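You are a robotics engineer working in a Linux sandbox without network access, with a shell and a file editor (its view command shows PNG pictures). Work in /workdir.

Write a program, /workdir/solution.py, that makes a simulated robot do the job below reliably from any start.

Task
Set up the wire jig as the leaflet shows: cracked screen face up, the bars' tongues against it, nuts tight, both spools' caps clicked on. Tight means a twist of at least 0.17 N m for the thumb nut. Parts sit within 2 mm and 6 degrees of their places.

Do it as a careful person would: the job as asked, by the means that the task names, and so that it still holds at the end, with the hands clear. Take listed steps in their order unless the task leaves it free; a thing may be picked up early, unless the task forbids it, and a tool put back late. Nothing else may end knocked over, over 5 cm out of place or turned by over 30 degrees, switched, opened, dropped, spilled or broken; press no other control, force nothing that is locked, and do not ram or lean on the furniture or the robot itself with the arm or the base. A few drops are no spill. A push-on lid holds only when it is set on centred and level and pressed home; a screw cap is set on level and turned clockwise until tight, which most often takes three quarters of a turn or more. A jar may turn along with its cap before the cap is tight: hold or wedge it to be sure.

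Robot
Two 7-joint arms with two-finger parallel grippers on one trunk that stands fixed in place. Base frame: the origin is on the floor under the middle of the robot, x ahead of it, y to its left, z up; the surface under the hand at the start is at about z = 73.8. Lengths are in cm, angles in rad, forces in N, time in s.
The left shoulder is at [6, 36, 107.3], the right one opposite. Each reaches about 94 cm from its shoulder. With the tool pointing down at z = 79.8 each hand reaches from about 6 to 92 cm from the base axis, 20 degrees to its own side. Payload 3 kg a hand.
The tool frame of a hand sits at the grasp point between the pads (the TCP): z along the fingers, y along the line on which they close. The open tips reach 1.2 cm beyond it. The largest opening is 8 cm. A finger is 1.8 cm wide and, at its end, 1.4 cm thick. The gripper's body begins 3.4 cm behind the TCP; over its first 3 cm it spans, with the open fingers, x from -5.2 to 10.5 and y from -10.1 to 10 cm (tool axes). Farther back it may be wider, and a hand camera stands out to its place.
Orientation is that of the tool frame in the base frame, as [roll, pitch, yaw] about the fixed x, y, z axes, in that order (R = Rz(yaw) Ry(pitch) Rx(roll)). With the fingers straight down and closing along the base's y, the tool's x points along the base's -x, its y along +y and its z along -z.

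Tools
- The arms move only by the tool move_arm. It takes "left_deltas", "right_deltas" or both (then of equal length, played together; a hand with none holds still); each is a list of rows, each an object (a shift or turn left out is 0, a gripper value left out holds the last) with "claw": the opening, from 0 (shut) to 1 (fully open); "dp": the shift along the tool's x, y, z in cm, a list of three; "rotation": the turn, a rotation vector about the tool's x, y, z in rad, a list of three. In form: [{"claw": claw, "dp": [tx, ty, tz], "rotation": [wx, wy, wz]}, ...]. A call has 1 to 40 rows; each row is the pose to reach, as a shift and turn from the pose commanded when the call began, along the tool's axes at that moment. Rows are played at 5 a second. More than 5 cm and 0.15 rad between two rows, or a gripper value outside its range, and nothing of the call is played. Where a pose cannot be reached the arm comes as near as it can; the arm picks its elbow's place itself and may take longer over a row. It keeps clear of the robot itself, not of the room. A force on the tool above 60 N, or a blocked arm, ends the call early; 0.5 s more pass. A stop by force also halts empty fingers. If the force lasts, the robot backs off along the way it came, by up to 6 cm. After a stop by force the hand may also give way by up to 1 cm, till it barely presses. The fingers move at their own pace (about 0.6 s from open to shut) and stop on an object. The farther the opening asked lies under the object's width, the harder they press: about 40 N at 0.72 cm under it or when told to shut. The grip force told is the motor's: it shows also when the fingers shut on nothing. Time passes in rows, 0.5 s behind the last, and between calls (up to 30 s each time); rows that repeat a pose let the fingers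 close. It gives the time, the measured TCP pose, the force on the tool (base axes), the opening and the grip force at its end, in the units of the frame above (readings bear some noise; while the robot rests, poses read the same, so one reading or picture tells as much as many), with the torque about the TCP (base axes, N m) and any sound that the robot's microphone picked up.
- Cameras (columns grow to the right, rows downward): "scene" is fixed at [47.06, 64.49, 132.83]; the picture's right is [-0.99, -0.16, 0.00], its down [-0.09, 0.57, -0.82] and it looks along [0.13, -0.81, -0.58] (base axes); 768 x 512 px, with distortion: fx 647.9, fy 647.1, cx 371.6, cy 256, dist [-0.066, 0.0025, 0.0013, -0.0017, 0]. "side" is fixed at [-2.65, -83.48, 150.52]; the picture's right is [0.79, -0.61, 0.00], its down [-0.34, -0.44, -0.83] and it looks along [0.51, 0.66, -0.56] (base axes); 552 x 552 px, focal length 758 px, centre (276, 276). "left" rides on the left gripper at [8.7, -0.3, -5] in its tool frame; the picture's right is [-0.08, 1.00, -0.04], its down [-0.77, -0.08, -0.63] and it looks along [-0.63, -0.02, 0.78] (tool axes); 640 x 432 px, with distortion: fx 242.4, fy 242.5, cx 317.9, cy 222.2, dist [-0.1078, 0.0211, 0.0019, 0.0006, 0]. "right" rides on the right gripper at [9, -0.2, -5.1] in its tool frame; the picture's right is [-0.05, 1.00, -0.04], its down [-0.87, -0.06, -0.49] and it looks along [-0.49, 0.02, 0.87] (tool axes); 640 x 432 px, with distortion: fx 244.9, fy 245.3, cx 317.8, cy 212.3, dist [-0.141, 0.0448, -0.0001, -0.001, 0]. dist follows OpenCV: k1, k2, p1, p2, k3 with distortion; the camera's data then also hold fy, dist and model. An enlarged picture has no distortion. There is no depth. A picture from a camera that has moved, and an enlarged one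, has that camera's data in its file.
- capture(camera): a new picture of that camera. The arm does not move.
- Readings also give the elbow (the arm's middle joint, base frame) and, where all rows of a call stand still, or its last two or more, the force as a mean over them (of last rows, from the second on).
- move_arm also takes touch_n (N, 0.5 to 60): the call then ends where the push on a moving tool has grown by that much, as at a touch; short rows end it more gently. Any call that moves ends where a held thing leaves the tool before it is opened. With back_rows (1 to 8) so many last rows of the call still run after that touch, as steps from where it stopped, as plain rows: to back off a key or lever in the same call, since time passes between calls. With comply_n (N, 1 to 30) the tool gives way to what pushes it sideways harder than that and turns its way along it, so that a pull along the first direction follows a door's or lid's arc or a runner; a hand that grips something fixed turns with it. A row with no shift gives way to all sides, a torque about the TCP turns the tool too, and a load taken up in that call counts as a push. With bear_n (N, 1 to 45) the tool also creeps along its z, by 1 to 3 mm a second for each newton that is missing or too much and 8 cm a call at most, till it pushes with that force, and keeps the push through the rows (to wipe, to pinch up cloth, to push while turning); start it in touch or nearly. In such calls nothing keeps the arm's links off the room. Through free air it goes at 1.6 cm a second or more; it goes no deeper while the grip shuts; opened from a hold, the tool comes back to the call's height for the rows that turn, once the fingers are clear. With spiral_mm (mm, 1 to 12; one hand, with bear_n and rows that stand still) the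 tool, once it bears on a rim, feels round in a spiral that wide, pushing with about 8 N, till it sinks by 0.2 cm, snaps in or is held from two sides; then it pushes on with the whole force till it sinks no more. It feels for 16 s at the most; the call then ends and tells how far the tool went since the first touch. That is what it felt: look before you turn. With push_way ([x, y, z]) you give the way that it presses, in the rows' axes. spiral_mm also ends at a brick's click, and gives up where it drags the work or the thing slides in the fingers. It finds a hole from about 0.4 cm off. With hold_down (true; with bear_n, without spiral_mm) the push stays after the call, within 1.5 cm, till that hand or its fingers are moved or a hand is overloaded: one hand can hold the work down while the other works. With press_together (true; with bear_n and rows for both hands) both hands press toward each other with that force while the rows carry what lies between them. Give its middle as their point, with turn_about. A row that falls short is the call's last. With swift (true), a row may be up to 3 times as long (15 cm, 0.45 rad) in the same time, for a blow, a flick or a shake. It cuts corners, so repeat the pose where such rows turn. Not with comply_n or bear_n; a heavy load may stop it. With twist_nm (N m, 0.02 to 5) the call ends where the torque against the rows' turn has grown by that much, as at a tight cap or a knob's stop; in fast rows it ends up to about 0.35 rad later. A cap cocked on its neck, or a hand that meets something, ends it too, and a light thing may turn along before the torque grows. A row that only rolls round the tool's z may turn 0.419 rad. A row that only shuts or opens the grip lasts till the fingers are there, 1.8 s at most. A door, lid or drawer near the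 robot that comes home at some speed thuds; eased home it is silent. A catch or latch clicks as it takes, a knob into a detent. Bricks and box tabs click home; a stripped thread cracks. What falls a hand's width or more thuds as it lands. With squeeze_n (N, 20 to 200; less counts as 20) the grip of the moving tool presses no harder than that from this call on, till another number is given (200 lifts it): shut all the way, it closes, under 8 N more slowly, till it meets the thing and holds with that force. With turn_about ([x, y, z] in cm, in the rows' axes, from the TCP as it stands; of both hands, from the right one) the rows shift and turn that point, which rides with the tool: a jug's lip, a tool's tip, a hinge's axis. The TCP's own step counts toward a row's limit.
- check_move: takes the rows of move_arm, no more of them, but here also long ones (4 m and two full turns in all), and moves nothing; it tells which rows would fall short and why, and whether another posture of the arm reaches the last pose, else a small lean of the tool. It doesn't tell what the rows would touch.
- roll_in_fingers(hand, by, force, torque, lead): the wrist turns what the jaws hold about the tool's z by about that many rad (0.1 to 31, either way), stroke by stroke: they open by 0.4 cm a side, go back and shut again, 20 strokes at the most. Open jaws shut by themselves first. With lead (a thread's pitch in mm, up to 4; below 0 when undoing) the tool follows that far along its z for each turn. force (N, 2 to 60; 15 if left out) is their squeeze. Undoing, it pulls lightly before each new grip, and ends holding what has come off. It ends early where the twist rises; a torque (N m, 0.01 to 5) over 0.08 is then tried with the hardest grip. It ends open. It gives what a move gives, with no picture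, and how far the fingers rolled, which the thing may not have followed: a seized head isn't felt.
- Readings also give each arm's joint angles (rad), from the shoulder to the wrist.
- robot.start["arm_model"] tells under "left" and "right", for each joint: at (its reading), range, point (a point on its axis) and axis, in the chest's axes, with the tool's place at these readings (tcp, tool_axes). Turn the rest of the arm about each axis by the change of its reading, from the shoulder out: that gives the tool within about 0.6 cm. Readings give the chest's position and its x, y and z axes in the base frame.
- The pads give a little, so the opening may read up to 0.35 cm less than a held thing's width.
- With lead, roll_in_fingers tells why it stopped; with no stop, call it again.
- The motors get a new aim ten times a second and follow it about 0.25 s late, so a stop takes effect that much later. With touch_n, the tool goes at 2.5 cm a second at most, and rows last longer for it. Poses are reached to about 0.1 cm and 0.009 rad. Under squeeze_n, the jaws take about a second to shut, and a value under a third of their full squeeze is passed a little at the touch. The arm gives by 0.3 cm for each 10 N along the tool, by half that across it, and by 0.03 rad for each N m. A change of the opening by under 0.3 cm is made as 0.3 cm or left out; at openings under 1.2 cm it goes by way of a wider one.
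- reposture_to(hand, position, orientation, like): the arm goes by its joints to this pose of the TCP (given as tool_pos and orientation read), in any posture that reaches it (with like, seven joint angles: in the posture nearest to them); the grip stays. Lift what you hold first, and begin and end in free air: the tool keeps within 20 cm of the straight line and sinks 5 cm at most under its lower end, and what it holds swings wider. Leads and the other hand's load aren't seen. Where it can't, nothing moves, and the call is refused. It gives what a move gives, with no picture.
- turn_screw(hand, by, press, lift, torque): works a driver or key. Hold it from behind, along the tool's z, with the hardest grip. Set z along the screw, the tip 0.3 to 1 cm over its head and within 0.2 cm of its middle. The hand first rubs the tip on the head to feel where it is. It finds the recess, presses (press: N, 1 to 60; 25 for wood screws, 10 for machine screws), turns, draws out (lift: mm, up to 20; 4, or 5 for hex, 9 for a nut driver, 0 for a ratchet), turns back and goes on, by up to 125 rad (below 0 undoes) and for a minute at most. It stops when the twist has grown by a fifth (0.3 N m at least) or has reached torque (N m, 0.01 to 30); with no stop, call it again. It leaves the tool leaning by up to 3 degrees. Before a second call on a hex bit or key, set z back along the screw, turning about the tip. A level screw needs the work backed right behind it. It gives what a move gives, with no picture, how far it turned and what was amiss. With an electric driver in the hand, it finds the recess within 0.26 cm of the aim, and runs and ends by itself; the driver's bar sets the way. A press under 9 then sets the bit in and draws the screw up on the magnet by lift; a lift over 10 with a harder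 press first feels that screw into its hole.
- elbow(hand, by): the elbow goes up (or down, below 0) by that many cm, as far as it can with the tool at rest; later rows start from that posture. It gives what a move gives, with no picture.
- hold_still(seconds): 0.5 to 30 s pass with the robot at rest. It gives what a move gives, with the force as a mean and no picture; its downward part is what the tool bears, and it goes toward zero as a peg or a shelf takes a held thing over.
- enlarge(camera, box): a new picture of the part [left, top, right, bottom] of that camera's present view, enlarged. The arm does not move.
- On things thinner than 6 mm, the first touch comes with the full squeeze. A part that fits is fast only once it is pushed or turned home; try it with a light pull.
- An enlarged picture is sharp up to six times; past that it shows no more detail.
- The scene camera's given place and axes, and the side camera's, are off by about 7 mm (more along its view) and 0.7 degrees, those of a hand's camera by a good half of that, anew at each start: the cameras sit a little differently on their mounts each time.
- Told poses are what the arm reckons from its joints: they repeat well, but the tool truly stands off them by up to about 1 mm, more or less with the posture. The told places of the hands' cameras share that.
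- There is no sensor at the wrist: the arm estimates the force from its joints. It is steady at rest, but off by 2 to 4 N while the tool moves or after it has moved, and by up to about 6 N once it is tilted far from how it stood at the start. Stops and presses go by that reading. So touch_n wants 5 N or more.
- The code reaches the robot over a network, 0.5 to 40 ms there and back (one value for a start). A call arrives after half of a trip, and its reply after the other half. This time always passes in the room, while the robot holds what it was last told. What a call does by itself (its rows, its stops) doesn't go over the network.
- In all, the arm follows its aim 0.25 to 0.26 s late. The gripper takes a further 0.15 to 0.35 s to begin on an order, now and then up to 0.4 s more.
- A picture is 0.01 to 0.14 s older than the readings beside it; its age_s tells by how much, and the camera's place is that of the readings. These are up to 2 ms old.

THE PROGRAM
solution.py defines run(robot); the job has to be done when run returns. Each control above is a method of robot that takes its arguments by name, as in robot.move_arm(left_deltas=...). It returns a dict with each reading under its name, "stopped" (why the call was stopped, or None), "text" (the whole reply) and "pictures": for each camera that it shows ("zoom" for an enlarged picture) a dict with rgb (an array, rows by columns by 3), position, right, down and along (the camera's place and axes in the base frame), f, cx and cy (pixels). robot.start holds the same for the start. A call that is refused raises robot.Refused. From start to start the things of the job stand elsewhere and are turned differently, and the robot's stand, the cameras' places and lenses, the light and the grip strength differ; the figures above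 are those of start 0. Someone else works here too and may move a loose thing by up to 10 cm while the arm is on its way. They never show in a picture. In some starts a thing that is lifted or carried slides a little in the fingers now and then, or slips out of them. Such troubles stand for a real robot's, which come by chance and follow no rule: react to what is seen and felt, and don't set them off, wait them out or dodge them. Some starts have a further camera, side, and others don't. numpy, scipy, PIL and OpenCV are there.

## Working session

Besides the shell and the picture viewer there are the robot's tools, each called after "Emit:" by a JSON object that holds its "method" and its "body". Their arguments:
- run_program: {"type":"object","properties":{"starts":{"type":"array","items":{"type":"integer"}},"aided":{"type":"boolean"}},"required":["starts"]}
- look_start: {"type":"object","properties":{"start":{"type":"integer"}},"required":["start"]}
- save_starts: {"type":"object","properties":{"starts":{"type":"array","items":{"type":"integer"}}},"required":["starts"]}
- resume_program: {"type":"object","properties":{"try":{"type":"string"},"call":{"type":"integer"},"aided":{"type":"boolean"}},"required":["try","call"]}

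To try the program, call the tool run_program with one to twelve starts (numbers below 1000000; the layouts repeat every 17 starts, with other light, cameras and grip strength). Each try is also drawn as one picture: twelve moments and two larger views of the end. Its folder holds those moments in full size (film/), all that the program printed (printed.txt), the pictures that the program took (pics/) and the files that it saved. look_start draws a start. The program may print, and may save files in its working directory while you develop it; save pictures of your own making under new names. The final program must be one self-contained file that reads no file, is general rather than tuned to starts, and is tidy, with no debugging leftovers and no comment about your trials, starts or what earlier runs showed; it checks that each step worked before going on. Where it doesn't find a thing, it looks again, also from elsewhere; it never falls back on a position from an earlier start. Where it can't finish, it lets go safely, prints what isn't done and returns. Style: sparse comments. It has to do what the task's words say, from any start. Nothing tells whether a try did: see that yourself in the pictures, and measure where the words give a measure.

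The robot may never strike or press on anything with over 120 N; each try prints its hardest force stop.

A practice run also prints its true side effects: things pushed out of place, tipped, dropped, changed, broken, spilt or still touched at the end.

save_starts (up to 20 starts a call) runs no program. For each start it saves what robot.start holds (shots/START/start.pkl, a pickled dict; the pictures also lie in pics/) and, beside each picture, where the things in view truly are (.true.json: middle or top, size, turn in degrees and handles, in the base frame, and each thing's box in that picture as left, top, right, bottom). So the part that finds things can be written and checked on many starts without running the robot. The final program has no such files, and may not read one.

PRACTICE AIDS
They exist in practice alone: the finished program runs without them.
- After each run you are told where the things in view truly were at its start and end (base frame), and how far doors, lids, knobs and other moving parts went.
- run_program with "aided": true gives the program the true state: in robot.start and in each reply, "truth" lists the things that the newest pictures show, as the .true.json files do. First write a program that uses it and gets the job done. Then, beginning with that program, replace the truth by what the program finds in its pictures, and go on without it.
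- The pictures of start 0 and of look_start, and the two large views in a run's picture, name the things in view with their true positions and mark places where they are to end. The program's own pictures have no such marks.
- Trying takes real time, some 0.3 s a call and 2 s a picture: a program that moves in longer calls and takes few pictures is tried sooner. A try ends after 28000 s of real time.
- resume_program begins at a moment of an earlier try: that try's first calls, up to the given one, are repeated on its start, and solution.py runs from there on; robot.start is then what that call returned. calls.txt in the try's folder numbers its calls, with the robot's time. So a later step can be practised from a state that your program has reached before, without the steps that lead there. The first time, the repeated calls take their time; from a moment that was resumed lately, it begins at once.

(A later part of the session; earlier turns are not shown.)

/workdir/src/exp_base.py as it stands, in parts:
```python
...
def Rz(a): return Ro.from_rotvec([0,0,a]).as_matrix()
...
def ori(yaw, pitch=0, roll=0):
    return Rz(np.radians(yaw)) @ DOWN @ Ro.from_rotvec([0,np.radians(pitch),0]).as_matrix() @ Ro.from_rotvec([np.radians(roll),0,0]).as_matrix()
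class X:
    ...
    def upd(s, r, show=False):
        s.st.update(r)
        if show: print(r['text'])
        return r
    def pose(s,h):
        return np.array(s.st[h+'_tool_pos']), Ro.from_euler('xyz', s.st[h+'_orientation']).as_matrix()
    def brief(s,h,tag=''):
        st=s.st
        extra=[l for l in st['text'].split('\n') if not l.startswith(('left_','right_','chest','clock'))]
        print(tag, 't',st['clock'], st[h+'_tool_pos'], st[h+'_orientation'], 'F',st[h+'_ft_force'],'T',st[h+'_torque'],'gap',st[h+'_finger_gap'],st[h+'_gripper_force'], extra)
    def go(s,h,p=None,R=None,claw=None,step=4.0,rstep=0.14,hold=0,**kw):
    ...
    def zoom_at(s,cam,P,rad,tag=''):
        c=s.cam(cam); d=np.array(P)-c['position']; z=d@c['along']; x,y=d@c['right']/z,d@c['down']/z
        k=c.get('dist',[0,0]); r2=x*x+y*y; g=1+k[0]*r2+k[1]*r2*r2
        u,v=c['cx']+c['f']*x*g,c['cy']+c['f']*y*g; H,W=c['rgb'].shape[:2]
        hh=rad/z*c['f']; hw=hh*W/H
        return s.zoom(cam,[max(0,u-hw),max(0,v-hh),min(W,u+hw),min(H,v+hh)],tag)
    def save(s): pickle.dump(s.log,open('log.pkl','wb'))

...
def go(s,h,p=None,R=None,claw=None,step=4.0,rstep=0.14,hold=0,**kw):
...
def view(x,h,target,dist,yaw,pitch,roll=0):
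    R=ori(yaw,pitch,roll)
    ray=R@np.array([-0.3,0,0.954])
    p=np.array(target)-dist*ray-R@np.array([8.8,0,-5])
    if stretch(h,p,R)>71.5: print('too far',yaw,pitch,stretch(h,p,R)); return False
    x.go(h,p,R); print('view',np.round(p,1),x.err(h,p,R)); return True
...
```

```bash
cd /workdir; R=$(ls -d runs/* | tail -1); cat $R/printed.txt | sed 's/  */ /g'
```

```text
 [0. 0. 0.] 1 0 [1 1 6] [-2 -4 2] [ 0 -2 0 4 2 -3 3] [0.1, 1.7, 0.8]
 [0. 0. 0.] 1 0 [0 1 7] [-2 -4 2] [ 0 -2 0 0 0 0 0] [0.2, 1.8, 0.8]
 [0. 0. 0.] 1 0 [0 1 6] [-2 -4 0] [0 2 0 0 0 0 0] [0.2, 1.8, 0.8]
 [0. 0. 0.] 1 0 [0 1 6] [-2 -4 2] [0 0 0 0 0 0 0] [0.1, 1.8, 0.8]
 [0. 0. 0.] 10 0 [0 1 6] [-2 -4 0] [0 0 0 0 0 0 0] [0.2, 1.8, 0.8]
 [0.02 0. 0. ] 1 0 [-2 1 6] [-2 -4 2] [0 0 0 0 0 0 0] [0.2, 1.8, 0.8]
 [0.02 0. 0. ] 1 0 [5 3 7] [-2 -4 2] [ 0 2 0 -6 0 1 0] [-0.3, 1.4, 0.9]
 [0.02 0. 0. ] 1 0 [3 3 7] [-2 -4 2] [0 0 0 2 0 0 0] [-0.4, 1.4, 0.9]
 [0.02 0. 0. ] 1 0 [1 3 8] [-2 -4 2] [0 0 0 0 0 0 0] [-0.3, 1.4, 1.0]
 [0.02 0. 0. ] 1 0 [-1 3 7] [-2 -4 2] [0 0 0 0 0 0 0] [-0.4, 1.4, 1.0]
 [0.02 0. 0. ] 1 0 [-3 3 7] [-2 -4 2] [0 0 0 0 0 0 0] [-0.3, 1.4, 1.0]
 [0.02 0. 0. ] 1 0 [5 1 5] [-4 -4 2] [ 0 3 0 -5 0 4 -2] [-0.6, 1.0, 1.0]
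 [0.02 0. 0. ] 1 0 [3 1 6] [-2 -4 2] [ 0 -2 0 0 0 -2 0] [-0.5, 1.0, 0.9]
 [-0.02 0. 0. ] 1 0 [5 1 7] [-2 -4 2] [0 0 0 0 0 0 0] [-0.6, 1.0, 0.9]
 [-0.02 0. 0. ] 1 0 [7 1 6] [-2 -4 2] [0 0 0 0 0 0 0] [-0.5, 1.0, 1.0]
 [-0.02 0. 0. ] 1 0 [-3 1 5] [-2 -4 2] [ 0 -1 0 5 0 -2 2] [-0.8, 0.8, 0.5]
 [-0.02 0. 0. ] 1 0 [-1 1 3] [-2 -4 2] [ 0 0 0 -2 0 0 0] [-0.9, 0.9, 0.4]
 [-0.02 0. 0. ] 1 0 [1 1 3] [-2 -4 2] [0 0 0 0 0 0 0] [-0.8, 0.9, 0.4]
 [-0.02 0. 0. ] 1 0 [3 1 3] [-2 -4 2] [0 0 0 0 0 0 0] [-0.9, 0.9, 0.4]
 [0. 0.02 0. ] 1 0 [ 3 -1 3] [-2 -4 2] [0 0 0 0 0 0 0] [-0.8, 0.8, 0.5]
 [0. 0.02 0. ] 1 0 [ 3 -3 3] [-2 -4 2] [0 0 0 0 0 0 0] [-0.8, 0.9, 0.4]
 [0. 0.02 0. ] 1 0 [ 3 -5 3] [-2 -4 2] [0 0 0 0 0 0 0] [-0.8, 0.9, 0.4]
 [0. 0.02 0. ] 1 0 [4 5 6] [-2 -4 0] [2 0 0 0 0 2 2] [-1.4, 1.5, 1.5]
 [0. 0.02 0. ] 1 0 [4 3 5] [-2 -4 2] [0 0 0 0 0 0 0] [-1.4, 1.5, 1.5]
 [0. 0.02 0. ] 1 0 [4 1 5] [-2 -4 2] [0 0 0 0 0 0 0] [-1.4, 1.5, 1.4]
 [ 0. 0. -0.2] 2 0 [ 2 -1 1] [-2 -4 0] [ 0 5 -1 -1 -2 -5 0] [-0.2, 0.8, 1.5]
 [ 0. 0. -0.2] 2 0 [ 4 2 10] [-2 -4 2] [ 1 2 0 0 0 -2 0] [-0.6, 0.7, 1.6]
 [ 0. 0. -0.2] 2 0 [4 2 7] [-2 -4 0] [ 0 5 -2 0 -2 -3 2] [-0.3, 1.0, 1.7]
 [ 0. 0. -0.2] 2 0 [3 0 6] [-2 -4 0] [ 0 3 0 0 -2 -4 0] [0.2, 1.2, 1.5]
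 [ 0. 0. -0.2] 2 0 [ 2 -2 5] [-2 -4 0] [ 2 4 -2 -2 -1 -3 1] [1.0, 1.7, 2.1]
 [ 0. 0. -0.2] 2 0 [ 5 -4 3] [-2 -4 0] [ 0 5 0 0 0 -4 0] [1.0, 0.9, 1.8]
 [0. 0. 2.] 10 0 [ 2 -2 6] [-2 -4 0] [ -7 -38 9 5 10 33 -7] [0.1, 0.9, 2.3]
 [ 0. 0. -2.] 10 0 [ 5 -4 -1] [-2 -4 0] [ 7 38 -9 -5 -12 -33 7] [1.3, 1.7, 1.4]
 [0. 0. 2.] 4 6 [5 2 2] [-2 -4 2] [ -7 -37 11 3 10 33 -5] [1.9, 2.0, 1.6]
 [ 0. 0. -2.] 4 6 [7 1 4] [-2 -4 0] [ 5 37 -9 -5 -10 -31 7] [0.8, 1.8, 2.7]
 [0. 0. 2.] 30 0 [1 1 4] [-2 -4 2] [ -7 -38 9 7 10 31 -7] [-0.1, 1.2, 0.6]
 [ 0. 0. -2.] 30 0 [4 1 8] [-2 -4 0] [ 7 36 -9 -5 -10 -31 7] [-1.6, 1.1, 3.0]
 [0. 0. 2.] 10 0 [2 3 7] [-2 -4 2] [ -7 -36 10 5 10 31 -7] [-1.2, 1.7, 2.7]
 [ 0. 0. -2.] 10 0 [3 2 3] [-2 -4 0] [ 7 38 -8 -5 -12 -31 7] [-0.4, 1.4, 1.2]
 [0. 0. 2.] 4 6 [ 4 -3 9] [-2 -4 2] [ -8 -38 8 5 11 33 -7] [-1.4, 0.4, 0.6]
 [ 0. 0. -2.] 4 6 [7 0 8] [-2 -4 0] [ 7 38 -8 -7 -11 -33 7] [-1.8, 1.7, 2.1]
 [0. 0. 2.] 30 0 [2 2 2] [-2 -4 2] [ -7 -38 10 7 11 31 -5] [-1.1, 0.5, 1.1]
 [ 0. 0. -2.] 30 0 [4 3 8] [-2 -4 0] [ 7 38 -9 -7 -13 -31 7] [-1.4, 0.1, 1.4]
 
```

```bash
cd /workdir; cat > src/e4.py <<'EOF'
def run(robot):
    x=X(robot); h='right'
    x.go('left',[50,35,105],ori(0))
    p=np.array([66,-12,84.]);R=ori(81)
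    x.go(h,p,R)
    rng=np.random.default_rng(0); out=[]
    c=p.copy()
    for k in range(90):
        t=c+rng.uniform(-.6,.6,3); d=t-p
        n=1 if k<45 else 8
        rows=[{'dp':list(R.T@d*j/n)} for j in range(1,n+1)]
        x.upd(robot.move_arm(right_deltas=rows)); p=t
        out.append(np.r_[p,x.pose(h)[0]])
    np.save('q.npy',out)
    C=np.array([69.2,-2.4,75.6])
    ex=Rz(np.radians(-99))[:,0]; ey=Rz(np.radians(-99))[:,1]
    P=C+7*ex-10.5*ey; R=ori(-9)
    x.go(h,[P[0],P[1],82],R,claw=0); x.go(h,[P[0],P[1],76.5],R); x.brief(h)
    x.go(h,[P[0],P[1],74.5],R,step=0.15,touch_n=6); x.brief(h); print(x.st['stopped'])
    x.go(h,[P[0],P[1],76.0],R); x.brief(h)
    x.go(h,[P[0],P[1],75.9],R); x.brief(h)
    Q=P+2*ey
    x.go(h,[Q[0],Q[1],75.9],R,step=0.15,touch_n=25); x.brief(h)
    x.go(h,[P[0],P[1],75.9],R); x.brief(h)
    x.go(h,[P[0],P[1],85],R)
EOF
cat src/exp_base.py src/e4.py > solution.py
```

```text
(no output)
```

Emit:
{"method": "run_program", "body": {"starts": [0], "aided": true}}

```text
start 0: the program ran to its end; ended at 146 s after 100 calls; force stops 0; side effects: none; picture: runs/007_start0/film.png
truly, at the start (base frame, cm): cracked screen middle [54.0, 0.6, 75.2], turned -33.0 degrees; clamp bar middle [82.3, 12.9, 74.7], turned -179.0 degrees; clamp bar middle [73.7, 13.2, 74.9], turned 36.0 degrees; clamp bar middle [65.0, 20.2, 74.9], turned -156.0 degrees; clamp bar middle [60.6, 19.9, 74.9], turned -107.0 degrees; wire spool middle [57.9, -15.6, 75.0], turned -37.0 degrees; wire spool middle [53.9, -25.8, 75.0], turned 82.0 degrees; thumb nut middle [73.9, -21.7, 75.1], turned -139.0 degrees; thumb nut middle [69.4, -28.1, 75.1], turned -37.0 degrees; thumb nut middle [61.3, -22.5, 75.1], turned -10.0 degrees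; thumb nut middle [60.6, -30.1, 75.1], turned -59.0 degrees; spindle cap middle [48.4, -20.6, 75.2], turned -31.0 degrees; spindle cap middle [45.2, -25.0, 75.2], turned 158.0 degrees; jig board middle [63.2, -1.4, 74.4], turned -99.0 degrees; wire jig plate middle [69.2, -2.4, 76.4], turned -99.0 degrees; spray cap middle [63.7, -52.3, 75.2], turned 26.0 degrees
truly, at the end (base frame, cm): cracked screen middle [54.0, 0.6, 75.2], turned -33.0 degrees; clamp bar middle [82.3, 12.9, 74.7], turned -179.0 degrees; clamp bar middle [73.7, 13.2, 74.9], turned 36.0 degrees; clamp bar middle [65.0, 20.2, 74.9], turned -156.0 degrees; clamp bar middle [60.6, 19.9, 74.9], turned -107.0 degrees; wire spool middle [57.9, -15.6, 75.0], turned -37.0 degrees; wire spool middle [53.9, -25.8, 75.0], turned 82.0 degrees; thumb nut middle [73.9, -21.7, 75.1], turned -139.0 degrees; thumb nut middle [69.4, -28.1, 75.1], turned -37.0 degrees; thumb nut middle [61.3, -22.5, 75.1], turned -10.0 degrees; thumb nut middle [60.6, -30.1, 75.1], turned -59.0 degrees; spindle cap middle [48.4, -20.6, 75.2], turned -31.0 degrees; spindle cap middle [45.2, -25.0, 75.2], turned 158.0 degrees; jig board middle [63.3, -1.4, 74.4], turned -99.0 degrees; wire jig plate middle [69.5, -2.3, 76.3], turned -98.0 degrees; swab tube middle [74.7, 39.0, 78.6], turned 75.0 degrees
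 t 136.8 [57.7, -7.74, 76.59] [-3.135, -0.002, 2.983] F [-1.2, 2.3, 1.6] T [-0.27, -0.15, 0.05] gap 0.0 27.5 ["right joints allow a turn about the tool's z of: [2.094, -4.887]"]
 t 139.2 [57.72, -7.73, 75.62] [-3.136, -0.002, 2.983] F [-1.2, 1.9, 0.7] T [-0.29, -0.14, 0.13] gap 0.0 27.9 ["right joints allow a turn about the tool's z of: [2.094, -4.887]", "stopped in row 10 (right hand): the force on the tool changed by as much as was asked; the commanded pose now lies on the row's line, as far along as the tool got"]
stopped in row 10 (right hand): the force on the tool changed by as much as was asked; the commanded pose now lies on the row's line, as far along as the tool got
 t 140.0 [57.76, -7.7, 76.01] [3.137, 0.004, 2.983] F [-0.6, 2.7, 0.2] T [-0.32, 0.0, -0.03] gap 0.0 27.6 ["right joints allow a turn about the tool's z of: [2.094, -4.887]"]
 t 140.7 [57.77, -7.64, 75.84] [3.14, -0.006, 2.991] F [-0.9, 2.0, 0.4] T [-0.33, -0.03, -0.02] gap 0.0 27.4 ["right joints allow a turn about the tool's z of: [2.094, -4.887]"]
 t 144.0 [59.31, -7.91, 75.89] [3.138, -0.002, 2.988] F [-9.7, 1.0, 2.5] T [-0.21, -0.08, 0.07] gap 0.0 27.7 ["right joints allow a turn about the tool's z of: [2.094, -4.887]"]
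 t 144.9 [58.14, -7.71, 75.9] [-3.136, 0.002, 2.979] F [-0.9, 0.7, -0.9] T [0.03, 0.0, 0.01] gap 0.0 27.6 ["right joints allow a turn about the tool's z of: [2.094, -4.887]"]
```

```bash
cd /workdir; R=$(ls -d runs/* | tail -1); python3 -c "
import numpy as np
q=np.load('$R/q.npy')
for s in (slice(0,45),slice(45,90)):
  a=q[s]; e=a[:,3:]-a[:,:3]
  print(e.mean(0),e.std(0), np.abs(np.exp(2j*np.pi*a[:,3:]/0.1).mean(0)), np.abs(((e-e.mean(0))*np.exp(2j*np.pi*a[:,:3]/0.1)).mean(0))*2)
  d=np.diff(a[:,:3],axis=0); print([np.corrcoef(np.sign(d[:,i]),e[1:,i])[0,1] for i in range(3)])
  for i in range(3):
    best=min((np.std(a[:,3+i]-np.round((a[:,i]+o)/.1)*.1),o) for o in np.arange(0,.1,.005)); print(best)
"
```

```text
[0.02498711 0.01284237 0.04508038] [0.02761125 0.02544192 0.03127114] [0.20471873 0.13403881 0.20030745] [0.01430087 0.00458046 0.01529797]
[np.float64(0.01387733315283179), np.float64(-0.06380568507208353), np.float64(-0.3433481677967052)]
(np.float64(0.032167770082783466), np.float64(0.065))
(np.float64(0.035815714876277056), np.float64(0.04))
(np.float64(0.033551876177969696), np.float64(0.01))
[0.00532393 0.02531123 0.0570596 ] [0.02779273 0.03015561 0.03330604] [0.1531667  0.06420463 0.03015144] [0.00845106 0.00859504 0.00566901]
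[np.float64(-0.10198327057734792), np.float64(-0.31422752884507327), np.float64(-0.07898600154896311)]
(np.float64(0.03434465832637565), np.float64(0.005))
(np.float64(0.03569002350486429), np.float64(0.005))
(np.float64(0.03889587238883856), np.float64(0.06))
```

```bash
cd /workdir; R=$(ls -d runs/* | tail -1); python3 -c "
import numpy as np
a=np.load('$R/q.npy')
e=a[:,3:]-a[:,:3]; e-=e.mean(0)
for ang in (0,81):
  c,s=np.cos(np.radians(ang)),np.sin(np.radians(ang)); M=np.array([[c,-s,0],[s,c,0],[0,0,1]])
  for i in range(3):
    g=np.arange(0.04,0.2,0.0002); v=(a[:,3:]@M)[:,i]
    co=np.abs(np.exp(2j*np.pi*v[:,None]/g).mean(0)); k=co.argmax()
    co2=np.cos(2*np.pi*np.diff(v)[:,None]/g).mean(0); k2=co2.argmax()
    print(ang,i,g[k],co[k],g[k2],co2[k2])
"
```

```text
0 0 0.04979999999999994 0.19214603195600624 0.04659999999999996 0.13425195497964418
0 1 0.07319999999999979 0.2468013511920068 0.07759999999999978 0.1786319043081686
0 2 0.09259999999999968 0.29917409991898686 0.10499999999999962 0.20960258968535253
81 0 0.05219999999999993 0.2030115059031834 0.19819999999999904 0.18050620514645677
81 1 0.04479999999999997 0.21936254687886478 0.13459999999999944 0.13799526690825717
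81 2 0.09259999999999968 0.29917409991898686 0.10499999999999962 0.20960258968535253
```

```bash
cd /workdir; cat > tmp/t.py <<'EOF'
import pickle,numpy as np,cv2
L=pickle.load(open('runs/005_start0/log.pkl','rb'))
print([(i,l['tag']) for i,l in enumerate(L)])
outs=[]
for k in (0,):
    p=L[k]['pic']; a=np.radians(-99); ex=np.array([np.cos(a),np.sin(a),0]); ey=np.array([-np.sin(a),np.cos(a),0])
    X,Y=np.meshgrid(np.arange(-13,13,.02),np.arange(10,-10,-.02))
    P=np.array([69.2,-2.4,75.75])+X[...,None]*ex+Y[...,None]*ey-p['position']
    z=P@p['along']; u=p['cx']+p['f']*(P@p['right'])/z-.5; v=p['cy']+p['f']*(P@p['down'])/z-.5
    im=cv2.remap(p['rgb'],u.astype('f4'),v.astype('f4'),cv2.INTER_LINEAR)
    g=im.mean(2); bg=cv2.medianBlur(g.astype('u1'),151)
    for nm,m in (('dark',(g<.6*bg)&(im[...,0]<70)),('red',im[...,0]>2.0*im[...,1])):
        n,lab,st,c=cv2.connectedComponentsWithStats(m.astype('u1'))
        for s in st[1:]:
            if s[4]>200: print(nm,np.round([-13+s[0]*.02,-13+(s[0]+s[2])*.02,10-s[1]*.02,10-(s[1]+s[3])*.02],2))
    cv2.imwrite('tmp/a.png',cv2.resize(im[...,::-1],None,fx=.6,fy=.6,interpolation=cv2.INTER_AREA))
EOF
python3 tmp/t.py
```

```text
[(0, 'plate'), (1, 'studs'), (2, 'spindle'), (3, 'plate'), (4, 'studs'), (5, 'spindle'), (6, 'plate'), (7, 'studs'), (8, 'spindle'), (9, 'plate'), (10, 'studs'), (11, 'spindle'), (12, 'plate'), (13, 'studs'), (14, 'spindle'), (15, 'plate'), (16, 'studs'), (17, 'spindle'), (18, 'side'), (19, 'side'), (20, 'side'), (21, 'side'), (22, 'hand'), (23, 'hand'), (24, 'hand'), (25, 'hand')]
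dark [-0.42  1.3   7.62  5.28]
dark [-4.8  -3.8   3.38  3.  ]
dark [4.68 5.66 3.34 3.02]
dark [-10.14  -8.56   1.7    1.46]
dark [ 9.48 11.02  1.64  1.46]
dark [-9.38 -8.56 -1.16 -1.4 ]
dark [ 9.48 10.22 -1.24 -1.38]
dark [-4.82 -3.8  -2.68 -2.94]
dark [ 4.66  5.66 -2.74 -2.94]
dark [-10.16  -8.58  -2.8   -3.02]
dark [ 9.48 10.98 -2.9  -3.04]
dark [-0.56  1.26 -5.06 -6.78]
dark [ 12.2  13.   -7.6 -10. ]
dark [  6.96   8.88  -9.92 -10.  ]
red [-5.4   6.24  2.48 -2.1 ]
```

View /workdir/tmp/a.png

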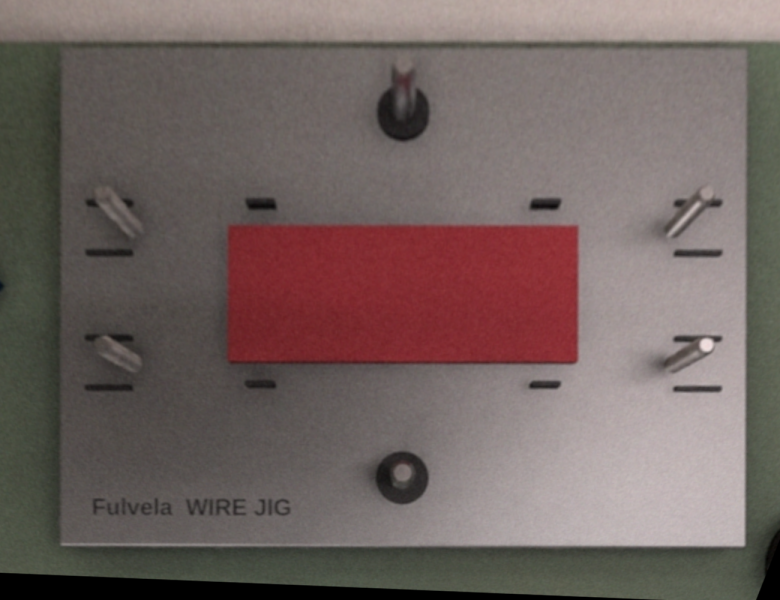

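```bash
cd /workdir; cat > src/a_geom.py <<'EOF'
"""Sets up the wire jig: screen, four bars, four nuts, two spools, two caps.

Lengths are in cm. A pose is a 4 x 4 matrix. Things are located by fitting the
edges of simple solid models to enlarged pictures of the hand cameras.
"""
import cv2
import numpy as np
from scipy.ndimage import gaussian_filter1d
from scipy.spatial.transform import Rotation

UP = np.array([0.0, 0.0, 1.0])
DOWN = np.diag([-1.0, 1.0, -1.0])
DEG = np.pi / 180
norm = np.linalg.norm
inv = np.linalg.inv


# ---------------------------------------------------------------- geometry

def rot(vector):
    return cv2.Rodrigues(np.array(vector, float))[0]


def rotvec(matrix):
    return Rotation.from_matrix(matrix[:3, :3]).as_rotvec()


def pose(position=(0, 0, 0), axes=np.eye(3)):
    T = np.eye(4)
    T[:3, :3], T[:3, 3] = axes, position
    return T


def flat(position, yaw=0.0):
    return pose(position, rot([0, 0, yaw]))


def shifted(T, shift):
    return pose(shift) @ T


def nudged(T, change):
    return pose(T[:3, 3] + change[:3], rot(change[3:6]) @ T[:3, :3])


def apply(T, points):
    return np.asarray(points, float) @ T[:3, :3].T + T[:3, 3]


def unit(v):
    return v / np.maximum(norm(v, axis=-1, keepdims=True), 1e-9)


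def wrap(angle, around=0.0, period=2 * np.pi):
    return around + (angle - around + period / 2) % period - period / 2


def yaw_of(T):
    return np.arctan2(T[1, 0], T[0, 0])


def slope_of(T):
    return np.arccos(np.clip(T[2, 2], -1, 1))


def swing(a, b):
    """The shortest rotation vector that takes direction a to b."""
    axis = np.cross(a, b)
    return unit(axis) * np.arctan2(norm(axis), np.dot(a, b))


def tool_axes(yaw, lean=(0.0, 0.0, 0.0)):
    """Fingers down, turned by yaw, then leaned by a level rotation vector."""
    return rot(lean) @ rot([0, 0, yaw]) @ DOWN


def yaw_and_lean(T):
    lean = swing(-UP, T[:3, 2])
    return yaw_of(rot(-lean) @ T[:3, :3] @ DOWN), lean


class Prism:
    """An upright convex solid. tone names how it stands out; None only hides."""

    def __init__(self, outline, low, high, tone=None, creases=False):
        outline = np.asarray(outline, float)
        n = len(outline)
        self.tone, self.creases, self.solid = tone, creases, high > low
        self.corners = np.vstack([np.c_[outline, np.full(n, z)] for z in (low, high)])
        run = np.roll(outline, -1, 0) - outline
        sides = unit(np.c_[run[:, 1], -run[:, 0], np.zeros(n)])
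        self.normals = np.vstack([sides, -UP, UP])
        self.offsets = np.r_[(sides[:, :2] * outline).sum(1), -low, high]

    def edges(self, eye):
        """Rows of (corner, corner, is on the outline) for the edges that face the eye."""
        facing = self.normals @ eye > self.offsets
        side, bottom, top = facing[:-2], facing[-2], facing[-1]
        n = len(side)
        i = np.arange(n)
        j = (i + 1) % n
        if not self.solid:
            groups = [(i + n, j + n, np.full(n, top), 1)]
        else:
            groups = [(i + n, j + n, side != top, 1), (i, j, side != bottom, 1),
                      (i, i + n, side != np.roll(side, 1), 1),
                      (i + n, j + n, side & top & self.creases, 0)]
        return np.vstack([np.c_[a[m], b[m], np.full(m.sum(), rim)] for a, b, m, rim in groups])

    def hides(self, points, eye, margin):
        start = points @ self.normals.T - self.offsets
        start[:, :-2] -= margin
        start[:, -2:] += 1e-3
        rate = (eye - points) @ self.normals.T
        t = -start / np.where(np.abs(rate) < 1e-9, 1e-9, rate)
        enters = np.where(rate < 0, t, 0).max(1).clip(0)
        return enters < np.where(rate >= 0, t, 1).min(1)


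def box(x, y, half_x, half_y):
    return [x, y] + np.array([[-1, -1], [1, -1], [1, 1], [-1, 1]]) * [half_x, half_y]


def disc(x, y, radius, sides=32):
    a = np.arange(sides) * 2 * np.pi / sides
    return np.c_[x + radius * np.cos(a), y + radius * np.sin(a)]


def rounded(half_x, half_y, radius):
    arc = np.linspace(np.pi, 1.5 * np.pi, 6)
    return np.vstack([c + radius * np.c_[np.cos(arc + k * np.pi / 2), np.sin(arc + k * np.pi / 2)]
                      for k, c in enumerate(box(0, 0, half_x - radius, half_y - radius))])


EOF
cat > tools/ba.py <<'EOF'
# offline bundle adjustment with free dimensions
import sys,pickle
exec(open('/workdir/src/a_geom.py').read())
TONES={'red':[1,-.6,-.4],'blue':[-.8,-.2,1],'brass':[.8,.2,-1],'dark':[-.33,-.34,-.33],'light':[.33,.34,.33],'grey':[1.5,-3,1.5]}
def told(p): return pose(p['position'],np.c_[p['right'],p['down'],p['along']])
def proj(p,Q): return Q[:,:2]/Q[:,2:]*p['f']+[p['cx']-.5,p['cy']-.5]
def sample(model,p,M,gap=4):
    eye=inv(M)[:3,3]; rows=[]; base=0; H,W=p['rgb'].shape[:2]
    for k,s in enumerate(model):
        if s.tone:
            E=s.edges(eye); Q=apply(M,s.corners)
            if len(E) and Q[:,2].min()>1:
                uv=proj(p,Q); d=uv[E[:,1]]-uv[E[:,0]]; L=norm(d,axis=1); cum=np.cumsum(L)
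                at=np.arange(gap/2,cum[-1],gap); e=np.searchsorted(cum,at); t=1-(cum[e]-at)/L[e]
                P=s.corners[E[e,0]]*(1-t[:,None])+s.corners[E[e,1]]*t[:,None]; q=proj(p,apply(M,P))
                n=unit(d[e][:,::-1]*[1,-1]); n*=np.sign(((q-uv.mean(0))*n).sum(1))[:,None]
                ok=(q>4).all(1)&(q<[W-5,H-5]).all(1)
                for o in model:
                    if o is not s and o.solid and ok.any(): ok&=~o.hides(P,eye,0.02)
                rows.append(np.c_[E[e,0]+base,E[e,1]+base,t,q,n,E[e,2],np.full(len(t),k)][ok])
        base+=len(s.corners)
    return np.vstack(rows) if rows else np.zeros((0,9))
def measure(model,p,S,reach):
    im=p['rgb'].astype('f4'); q,n=S[:,3:5],S[:,5:7]; tn=n[:,::-1]*[1,-1]
    o=np.arange(-reach-3,reach+3.01,.5); prof=0
    for s in (-2,-1,0,1,2):
        xy=(q[:,None]+s*tn[:,None]+o[None,:,None]*n[:,None]).astype('f4')
        prof=prof+cv2.remap(im,xy[...,0],xy[...,1],cv2.INTER_LINEAR,borderMode=cv2.BORDER_REPLICATE)/5
    g=gaussian_filter1d(prof,1.6,axis=1,order=1); sm=gaussian_filter1d(prof,4,axis=1)
    rel=g/(sm+15)*8
    w=np.array([TONES.get(model[int(k)].tone,[0,0,0]) for k in S[:,8]])*S[:,7:8]
    sc=np.where(w.any(1)[:,None],-(rel*w[:,None]).sum(2),norm(rel,axis=2)*.58)
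    k=(sc*np.exp(-.5*(o/reach)**2)*(np.abs(o)<=reach)).argmax(1); r=np.arange(len(k)); st=sc[r,k]
    mag=norm(g,axis=2); k=np.where(np.abs(np.arange(len(o))-k[:,None])<=3,mag,0).argmax(1).clip(1,len(o)-2)
    a,b,c=mag[r,k-1],mag[r,k],mag[r,k+1]
    off=o[k]+.5*np.clip(.5*(a-c)/np.minimum(a-2*b+c,-1e-6),-1,1)
    return q+off[:,None]*n,np.clip((st-.05)/.2,0,1)
def solve(build,x0,prior,pics,reaches,gap=4):
    # build(x)->(model,[M per picture])
    x=x0.copy()
    for reach in reaches:
        model,Ms=build(x); Ss=[sample(model,p,M,gap) for p,M in zip(pics,Ms)]
        rr=[max(2.5,reach*p['f']/max(M[2,3],8)) for p,M in zip(pics,Ms)]
        ms=[measure(model,p,S,r) if len(S) else (np.zeros((0,2)),np.zeros(0)) for p,S,r in zip(pics,Ss,rr)]
        w0=np.concatenate([m[1] for m in ms]); c=np.concatenate([np.full(len(S),max(.7,r/4)) for S,r in zip(Ss,rr)])
        def res(x):
            model,Ms=build(x); V=np.vstack([s.corners for s in model]); out=[]
            for p,M,S,m in zip(pics,Ms,Ss,ms):
                P=V[S[:,0].astype(int)]*(1-S[:,2:3])+V[S[:,1].astype(int)]*S[:,2:3]
                out.append(((proj(p,apply(M,P))-m[0])*S[:,5:7]).sum(1))
            return np.concatenate(out)
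        pr=prior(reach); free=np.nonzero(pr>0)[0]
        r=res(x); J=np.array([(res(x+1e-5*np.eye(len(x))[i])-r)/1e-5 for i in free]).T; d=np.zeros(len(free))
        for it in range(8):
            w=w0/(1+((r+J@d)/(c*(3 if it<2 else 1)))**2)**2/c**2
            A=J.T@(J*w[:,None])+np.diag(1/pr[free]**2)
            d=-np.linalg.solve(A,J.T@(w*r)+(x-x0)[free]/pr[free]**2)
        x[free]+=d
    r=res(x); print('median',np.median(np.abs(r[w0>.5])),'inl',np.mean(np.abs(r[w0>.5])<1))
    return x
def draw(build,x,pics,name,cols=3,sc=1.0):
    model,Ms=build(x); ims=[]
    for p,M in zip(pics,Ms):
        im=np.ascontiguousarray(((p['rgb'][...,::-1]/255)**.7*255).astype('u1'))
        for q in sample(model,p,M,5)[:,3:5]: cv2.circle(im,tuple(np.round(q*16).astype(int)),8,(0,255,0),-1,cv2.LINE_AA,4)
        ims.append(im)
    return ims
def tile(ims,name,cols=2,w=640):
    ims=[cv2.resize(i,(w,w*435//640),interpolation=cv2.INTER_AREA) for i in ims]
    while len(ims)%cols: ims.append(ims[0]*0)
    cv2.imwrite(name,np.vstack([np.hstack(ims[i:i+cols]) for i in range(0,len(ims),cols)]))
EOF
cat > tmp/t.py <<'EOF'
exec(open('tools/ba.py').read())
L=pickle.load(open('runs/005_start0/log.pkl','rb'))[:20]
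pics=[l['pic'] for l in L]
D=dict(px=11.4,py=8.3,ph=1.2,ax=5.72,ay=2.2,ah=.3,fx=4.65,fy=2.97,fl=.45,fw=.08,fh=.45,rx=9.75,rl=.75,ro=.82,rw=.07,rh=.15,sx=8.85,sy=2.23,sr=.27,sh=2.6,cy=6.05,cr=.85,ch=.3,pr=.35,pH=2.5)
names=list(D)
def model(v):
    d=type('d',(),dict(zip(names,v*1.0085)))
    m=[Prism(box(0,0,d.px,d.py),0,0,'any'),Prism(box(0,0,d.ax,d.ay),0,d.ah,'red')]
    for b in(-1,1):
        m+=[Prism(disc(0,b*d.cy,d.cr),0,d.ch,'dark'),Prism(disc(0,b*d.cy,d.pr),d.ch,d.pH,'any')]
        for a in(-1,1):
            m+=[Prism(box(a*d.fx,b*d.fy,d.fl,d.fw),0,d.fh,'dark'),Prism(disc(a*d.sx,b*d.sy,d.sr),0,d.sh,'any')]
            m+=[Prism(box(a*d.rx,b*d.sy+c*d.ro,d.rl,d.rw),0,d.rh,'dark') for c in(-1,1)]
    return m
n=len(pics); cache={}
def build(x):
    key=x[10:10+len(D)].tobytes()
    if key not in cache: cache[key]=model(x[10:10+len(D)])
    P=flat(x[6:9],x[9]); fix=pose(x[:3],rot(x[3:6])); j=x[10+len(D):].reshape(-1,6)
    return cache[key],[inv(nudged(told(p)@fix,j[k]))@P for k,p in enumerate(pics)]
x0=np.r_[np.zeros(6),69.2,-2.4,75.6,-99*DEG,list(D.values()),np.zeros(6*n)]
def prior(reach): return np.r_[[.3]*3,[.01]*3,1,1,1,.1,np.full(len(D),.1 if reach<.21 else 0),([.003]*3+[.0002]*3)*n if reach<.11 else np.zeros(6*n)]
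x=solve(build,x0,prior,pics,[.8,.6,.4,.3,.2,.2,.15,.1,.1,.05,.05])
print(np.round(x[:10],4),x[9]/DEG); print({k:round(float(v),3) for k,v in zip(names,x[10:])})
j=x[10+len(D):].reshape(-1,6); print(j.std(0)); print(np.round(j[:9]*[1,1,1,100,100,100],3))
ims=draw(build,x,pics,''); tile([ims[k] for k in (1,16,18,19)],'tmp/a.png')
EOF
time python3 tmp/t.py
```

```text
median 0.2322056711810453 inl 0.8945847147836437
[ 2.92300e-01 -1.37500e-01 -8.23000e-02 -1.40000e-03  3.00000e-03
  4.20000e-03  6.92148e+01 -2.45110e+00  7.57206e+01 -1.73320e+00] -99.30716007999014
{'px': 11.341, 'py': 8.238, 'ph': 1.2, 'ax': 5.721, 'ay': 2.225, 'ah': 0.353, 'fx': 4.66, 'fy': 2.959, 'fl': 0.465, 'fw': 0.085, 'fh': 0.48, 'rx': 9.709, 'rl': 0.751, 'ro': 0.825, 'rw': 0.086, 'rh': 0.193, 'sx': 8.932, 'sy': 2.232, 'sr': 0.289, 'sh': 2.355, 'cy': 6.013, 'cr': 0.87, 'ch': 0.281, 'pr': 0.369, 'pH': 2.394}
[0.00429048 0.00382015 0.00286663 0.00040139 0.00039546 0.00015898]
[[ 0.001 -0.004 -0.002 -0.047 -0.002 -0.012]
 [ 0.    -0.003  0.002 -0.039 -0.001 -0.006]
 [ 0.002 -0.    -0.001 -0.001 -0.012 -0.006]
 [ 0.002 -0.003 -0.001 -0.033 -0.02  -0.007]
 [ 0.002 -0.003  0.003 -0.065 -0.019 -0.009]
 [ 0.005 -0.004  0.004 -0.051 -0.043 -0.003]
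 [-0.007  0.    -0.006 -0.013  0.077 -0.007]
 [-0.009 -0.002 -0.003 -0.01   0.098  0.004]
 [-0.009 -0.006 -0.004 -0.078  0.079  0.025]]
real	0m7.648s
user	0m8.617s
sys	0m0.195s
```

View /workdir/tmp/a.png

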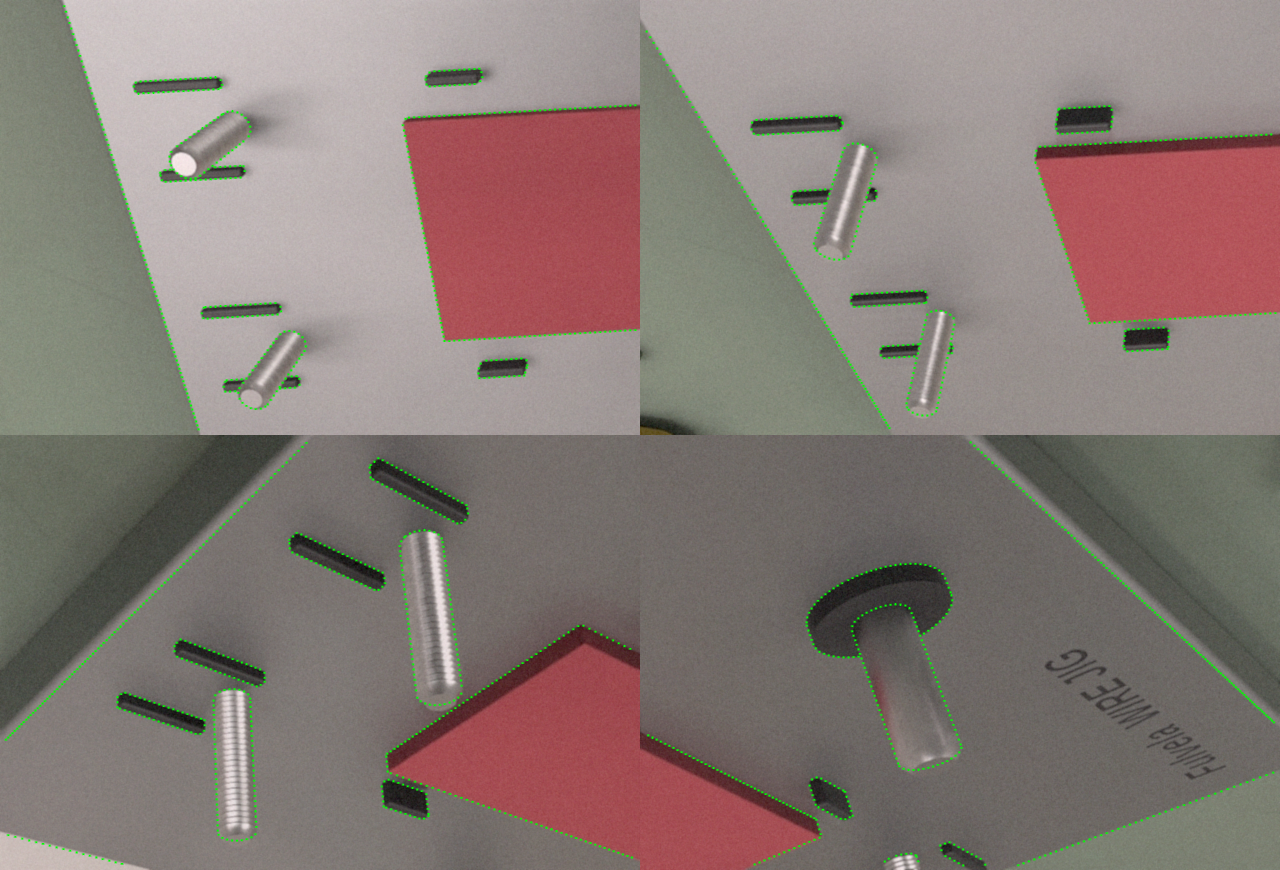

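```bash
cd /workdir; cat > src/e5.py <<'EOF'
def run(robot):
    x=X(robot)
    C=np.array([69.2,-2.4,75.6])
    x.go('right',[50,-40,105],ori(0))
    h='left'
    for (dist,yaw,pitch) in [(24,-9,-5),(24,-99,5),(24,-189,5),(24,-99,-25),(24,-9,-25)]:
        if x.view(h,C,dist,yaw,pitch):
            x.zoom_at(h,C,8 if abs(np.sin(np.radians(yaw)))<.5 else 12,'plate')
    for (dist,yaw,pitch) in [(16,-9,10),(18,-60,-30),(18,-150,-30),(18,30,-30)]:
        if x.view(h,[65,20.2,74.9],dist,yaw,pitch): x.zoom_at(h,[65,20.2,74.9],3,'bar')
    x.go('left',[50,35,105],ori(0))
    h='right'
    for (dist,yaw,pitch) in [(17,-9,10),(22,-60,-25),(22,150,-25),(22,50,-25)]:
        if x.view(h,[55,-23,74.9],dist,yaw,pitch):
            x.zoom_at(h,[61.3,-22.5,75.1],2,'nut'); x.zoom_at(h,[53.9,-25.8,75],3,'spool'); x.zoom_at(h,[48.4,-20.6,75.2],2,'cap')
    for (dist,yaw,pitch) in [(17,-9,10),(20,-60,-25),(20,150,-25),(20,50,-25)]:
        if x.view(h,[54,.6,74.9],dist,yaw,pitch): x.zoom_at(h,[54,.6,75.2],6,'screen')
    x.save(); print(' '*3000)
EOF
cat src/exp_base.py src/e5.py > solution.py
```

```text
(no output)
```

Emit:
{"method": "run_program", "body": {"starts": [0], "aided": true}}

```text
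start 0: the program ran to its end; ended at 68 s after 44 calls; force stops 0; side effects: none; picture: runs/008_start0/film.png
truly, at the start (base frame, cm): cracked screen middle [54.0, 0.6, 75.2], turned -33.0 degrees; clamp bar middle [82.3, 12.9, 74.7], turned -179.0 degrees; clamp bar middle [73.7, 13.2, 74.9], turned 36.0 degrees; clamp bar middle [65.0, 20.2, 74.9], turned -156.0 degrees; clamp bar middle [60.6, 19.9, 74.9], turned -107.0 degrees; wire spool middle [57.9, -15.6, 75.0], turned -37.0 degrees; wire spool middle [53.9, -25.8, 75.0], turned 82.0 degrees; thumb nut middle [73.9, -21.7, 75.1], turned -139.0 degrees; thumb nut middle [69.4, -28.1, 75.1], turned -37.0 degrees; thumb nut middle [61.3, -22.5, 75.1], turned -10.0 degrees; thumb nut middle [60.6, -30.1, 75.1], turned -59.0 degrees; spindle cap middle [48.4, -20.6, 75.2], turned -31.0 degrees; spindle cap middle [45.2, -25.0, 75.2], turned 158.0 degrees; jig board middle [63.2, -1.4, 74.4], turned -99.0 degrees; wire jig plate middle [69.2, -2.4, 76.4], turned -99.0 degrees; spray cap middle [63.7, -52.3, 75.2], turned 26.0 degrees
truly, at the end (base frame, cm): cracked screen middle [54.0, 0.6, 75.2], turned -33.0 degrees; clamp bar middle [82.3, 12.9, 74.7], turned -179.0 degrees; clamp bar middle [73.7, 13.2, 74.9], turned 36.0 degrees; clamp bar middle [65.0, 20.2, 74.9], turned -156.0 degrees; clamp bar middle [60.6, 19.9, 74.9], turned -107.0 degrees; wire spool middle [57.9, -15.6, 75.0], turned -37.0 degrees; wire spool middle [53.9, -25.8, 75.0], turned 82.0 degrees; thumb nut middle [73.9, -21.7, 75.1], turned -139.0 degrees; thumb nut middle [69.4, -28.1, 75.1], turned -37.0 degrees; thumb nut middle [61.3, -22.5, 75.1], turned -10.0 degrees; thumb nut middle [60.6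, -30.1, 75.1], turned -59.0 degrees; spindle cap middle [48.4, -20.6, 75.2], turned -31.0 degrees; spindle cap middle [45.2, -25.0, 75.2], turned 158.0 degrees; jig board middle [63.2, -1.4, 74.4], turned -99.0 degrees; wire jig plate middle [69.2, -2.4, 76.4], turned -99.0 degrees; swab tube middle [74.7, 39.0, 78.6], turned 75.0 degrees
```

```bash
cd /workdir; cat > tmp/t2.py <<'EOF'
exec(open('tools/ba.py').read())
L=pickle.load(open('runs/008_start0/log.pkl','rb'))
S=1.0085
def plate(d):
    m=[Prism(box(0,0,11.34,8.24),0,0,'any'),Prism(box(0,0,5.721,2.225),0,.353,'red')]
    for b in(-1,1):
        m+=[Prism(disc(0,b*6.013,.87),0,.281,'dark'),Prism(disc(0,b*6.013,.369),.281,2.4,'any')]
        for a in(-1,1):
            m+=[Prism(box(a*4.66,b*2.959,.465,.085),0,.48,'dark'),Prism(disc(a*8.932,b*2.232,.289),0,2.355,'any')]
            m+=[Prism(box(a*9.709,b*2.232+c*.825,.751,.086),0,.193,'dark') for c in(-1,1)]
    return m
def fit(tag,fn,D,p0,fix,cal=False,reaches=[.4,.3,.2,.2,.15,.1,.1,.05,.05]):
    pics=[l['pic'] for l in L if l['tag']==tag]; n=len(pics); names=list(D)
    def build(x):
        P=flat(x[6:9],x[9])@np.diag([S,S,S,1]); F=pose(x[:3],rot(x[3:6])); j=x[10+len(D):].reshape(-1,6)
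        return fn(type('d',(),dict(zip(names,x[10:])))),[inv(nudged(told(p)@F,j[k]))@P for k,p in enumerate(pics)]
    x0=np.r_[fix,p0[:3],p0[3]*DEG,list(D.values()),np.zeros(6*n)]
    def prior(reach): return np.r_[[.3*cal]*3,[.01*cal]*3,1,1,1,.1,np.full(len(D),.2 if reach<.31 else 0),([.01]*3+[.0003]*3)*n if reach<.11 else np.zeros(6*n)]
    x=solve(build,x0,prior,pics,reaches)
    print(tag,n,np.round(x[:9],3),round(x[9]/DEG,2),{k:round(float(v),3) for k,v in zip(names,x[10:])})
    return x,draw(build,x,pics,'')
fr=np.array([.2923,-.1375,-.0823,-.0014,.003,.0042])
x,_=fit('plate',plate,{},[69.2,-2.4,75.7,-99],np.zeros(6),True,[.8,.6,.4,.3,.2,.1,.05]); fl=x[:6]
ims=[]
x,i=fit('bar',lambda d:[Prism(box((d.b-d.a)/2,0,(d.a+d.b)/2,d.w),0,d.h,'blue',True),Prism(box((d.b+d.c)/2,0,(d.c-d.b)/2,d.w2),d.l,d.t,'blue',True),Prism(disc(0,0,d.r),d.h,d.h,'dark')],dict(a=1.6,b=1.6,c=2.95,w=.68,w2=.68,h=1.,t=.55,r=.37,l=0),[65.62,20.48,74.37,-156],fl); ims+=i[1:3]
x,i=fit('nut',lambda d:[Prism(disc(0,0,d.R,12),d.l,1.36,'brass',True),Prism(disc(0,0,d.r),1.36,1.36,'dark')],dict(R=1.22,l=.3,r=.3),[61.3,-22.5,74.37,-10],fr); ims+=i[1:2]
x,i=fit('spool',lambda d:[Prism(disc(0,0,d.R),1.26-d.t,1.26,'dark',True),Prism(disc(0,0,d.R),d.l,d.l+d.t,'dark'),Prism(disc(0,0,1.85),.15,1.1),Prism(disc(0,0,d.r),1.26,1.26,'any')],dict(R=2.03,l=0,t=.15,r=.42),[53.9,-25.8,74.37,0],fr); ims+=i[1:2]
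x,i=fit('cap',lambda d:[Prism(disc(0,0,d.R),0,d.h,'red',True),Prism(disc(0,0,d.r),d.H,d.H,'any')],dict(R=.77,h=1.33,H=1.54,r=.6),[48.4,-20.6,74.37,0],fr); ims+=i[1:2]
x,i=fit('screen',lambda d:[Prism(rounded(d.a,d.b,d.r),0,0,'light'),Prism(box(0,d.o,d.u,d.v),0,0,'dark'),Prism(box(0,d.s,d.sl,d.sw),0,0,'dark')],dict(a=2.8,b=5.98,r=.8,o=0,u=2.5,v=4.4,s=5.2,sl=.5,sw=.07),[54,.6,75.33,-33],fr); ims+=i[1:2]
tile(ims,'tmp/a.png',3,520)
EOF
time python3 tmp/t2.py
```

```text
median 0.1158656577803484 inl 0.9113157257087473
plate 5 [-4.6100e-01  1.4800e-01  7.1000e-02 -0.0000e+00  5.0000e-03  4.0000e-03
  6.9218e+01 -2.4010e+00  7.5816e+01] -99.09 {}
median 0.33527026359301104 inl 0.7136015325670498
bar 4 [-4.6100e-01  1.4800e-01  7.1000e-02 -0.0000e+00  5.0000e-03  4.0000e-03
  6.5339e+01  2.0337e+01  7.4364e+01] -155.84 {'a': 1.865, 'b': 1.227, 'c': 2.614, 'w': 0.667, 'w2': 0.671, 'h': 0.956, 't': 0.947, 'r': 0.679, 'l': 0.007}
median 0.1808255870045891 inl 0.953030303030303
nut 4 [ 2.9200e-01 -1.3800e-01 -8.2000e-02 -1.0000e-03  3.0000e-03  4.0000e-03
  6.1295e+01 -2.2547e+01  7.4349e+01] -10.09 {'R': 1.218, 'l': 0.385, 'r': 0.319}
median 0.15684894025882212 inl 0.9240426867545511
spool 4 [ 2.9200e-01 -1.3800e-01 -8.2000e-02 -1.0000e-03  3.0000e-03  4.0000e-03
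  5.3834e+01 -2.5791e+01  7.4349e+01] 3.59 {'R': 2.04, 'l': 0.008, 't': 0.19, 'r': 0.408}
median 0.21347841987127764 inl 0.9112833763996555
cap 4 [ 2.9200e-01 -1.3800e-01 -8.2000e-02 -1.0000e-03  3.0000e-03  4.0000e-03
  4.8341e+01 -2.0604e+01  7.4352e+01] 2.34 {'R': 0.776, 'h': 1.353, 'H': 1.553, 'r': 0.583}
median 0.13085943262049418 inl 0.9960337134357957
screen 4 [ 2.9200e-01 -1.3800e-01 -8.2000e-02 -1.0000e-03  3.0000e-03  4.0000e-03
  5.4008e+01  5.2500e-01  7.5335e+01] -33.42 {'a': 2.816, 'b': 6.016, 'r': 0.589, 'o': 0.002, 'u': 2.457, 'v': 4.424, 's': 5.172, 'sl': 0.578, 'sw': 0.066}
real	0m3.208s
user	0m4.490s
sys	0m0.112s
```

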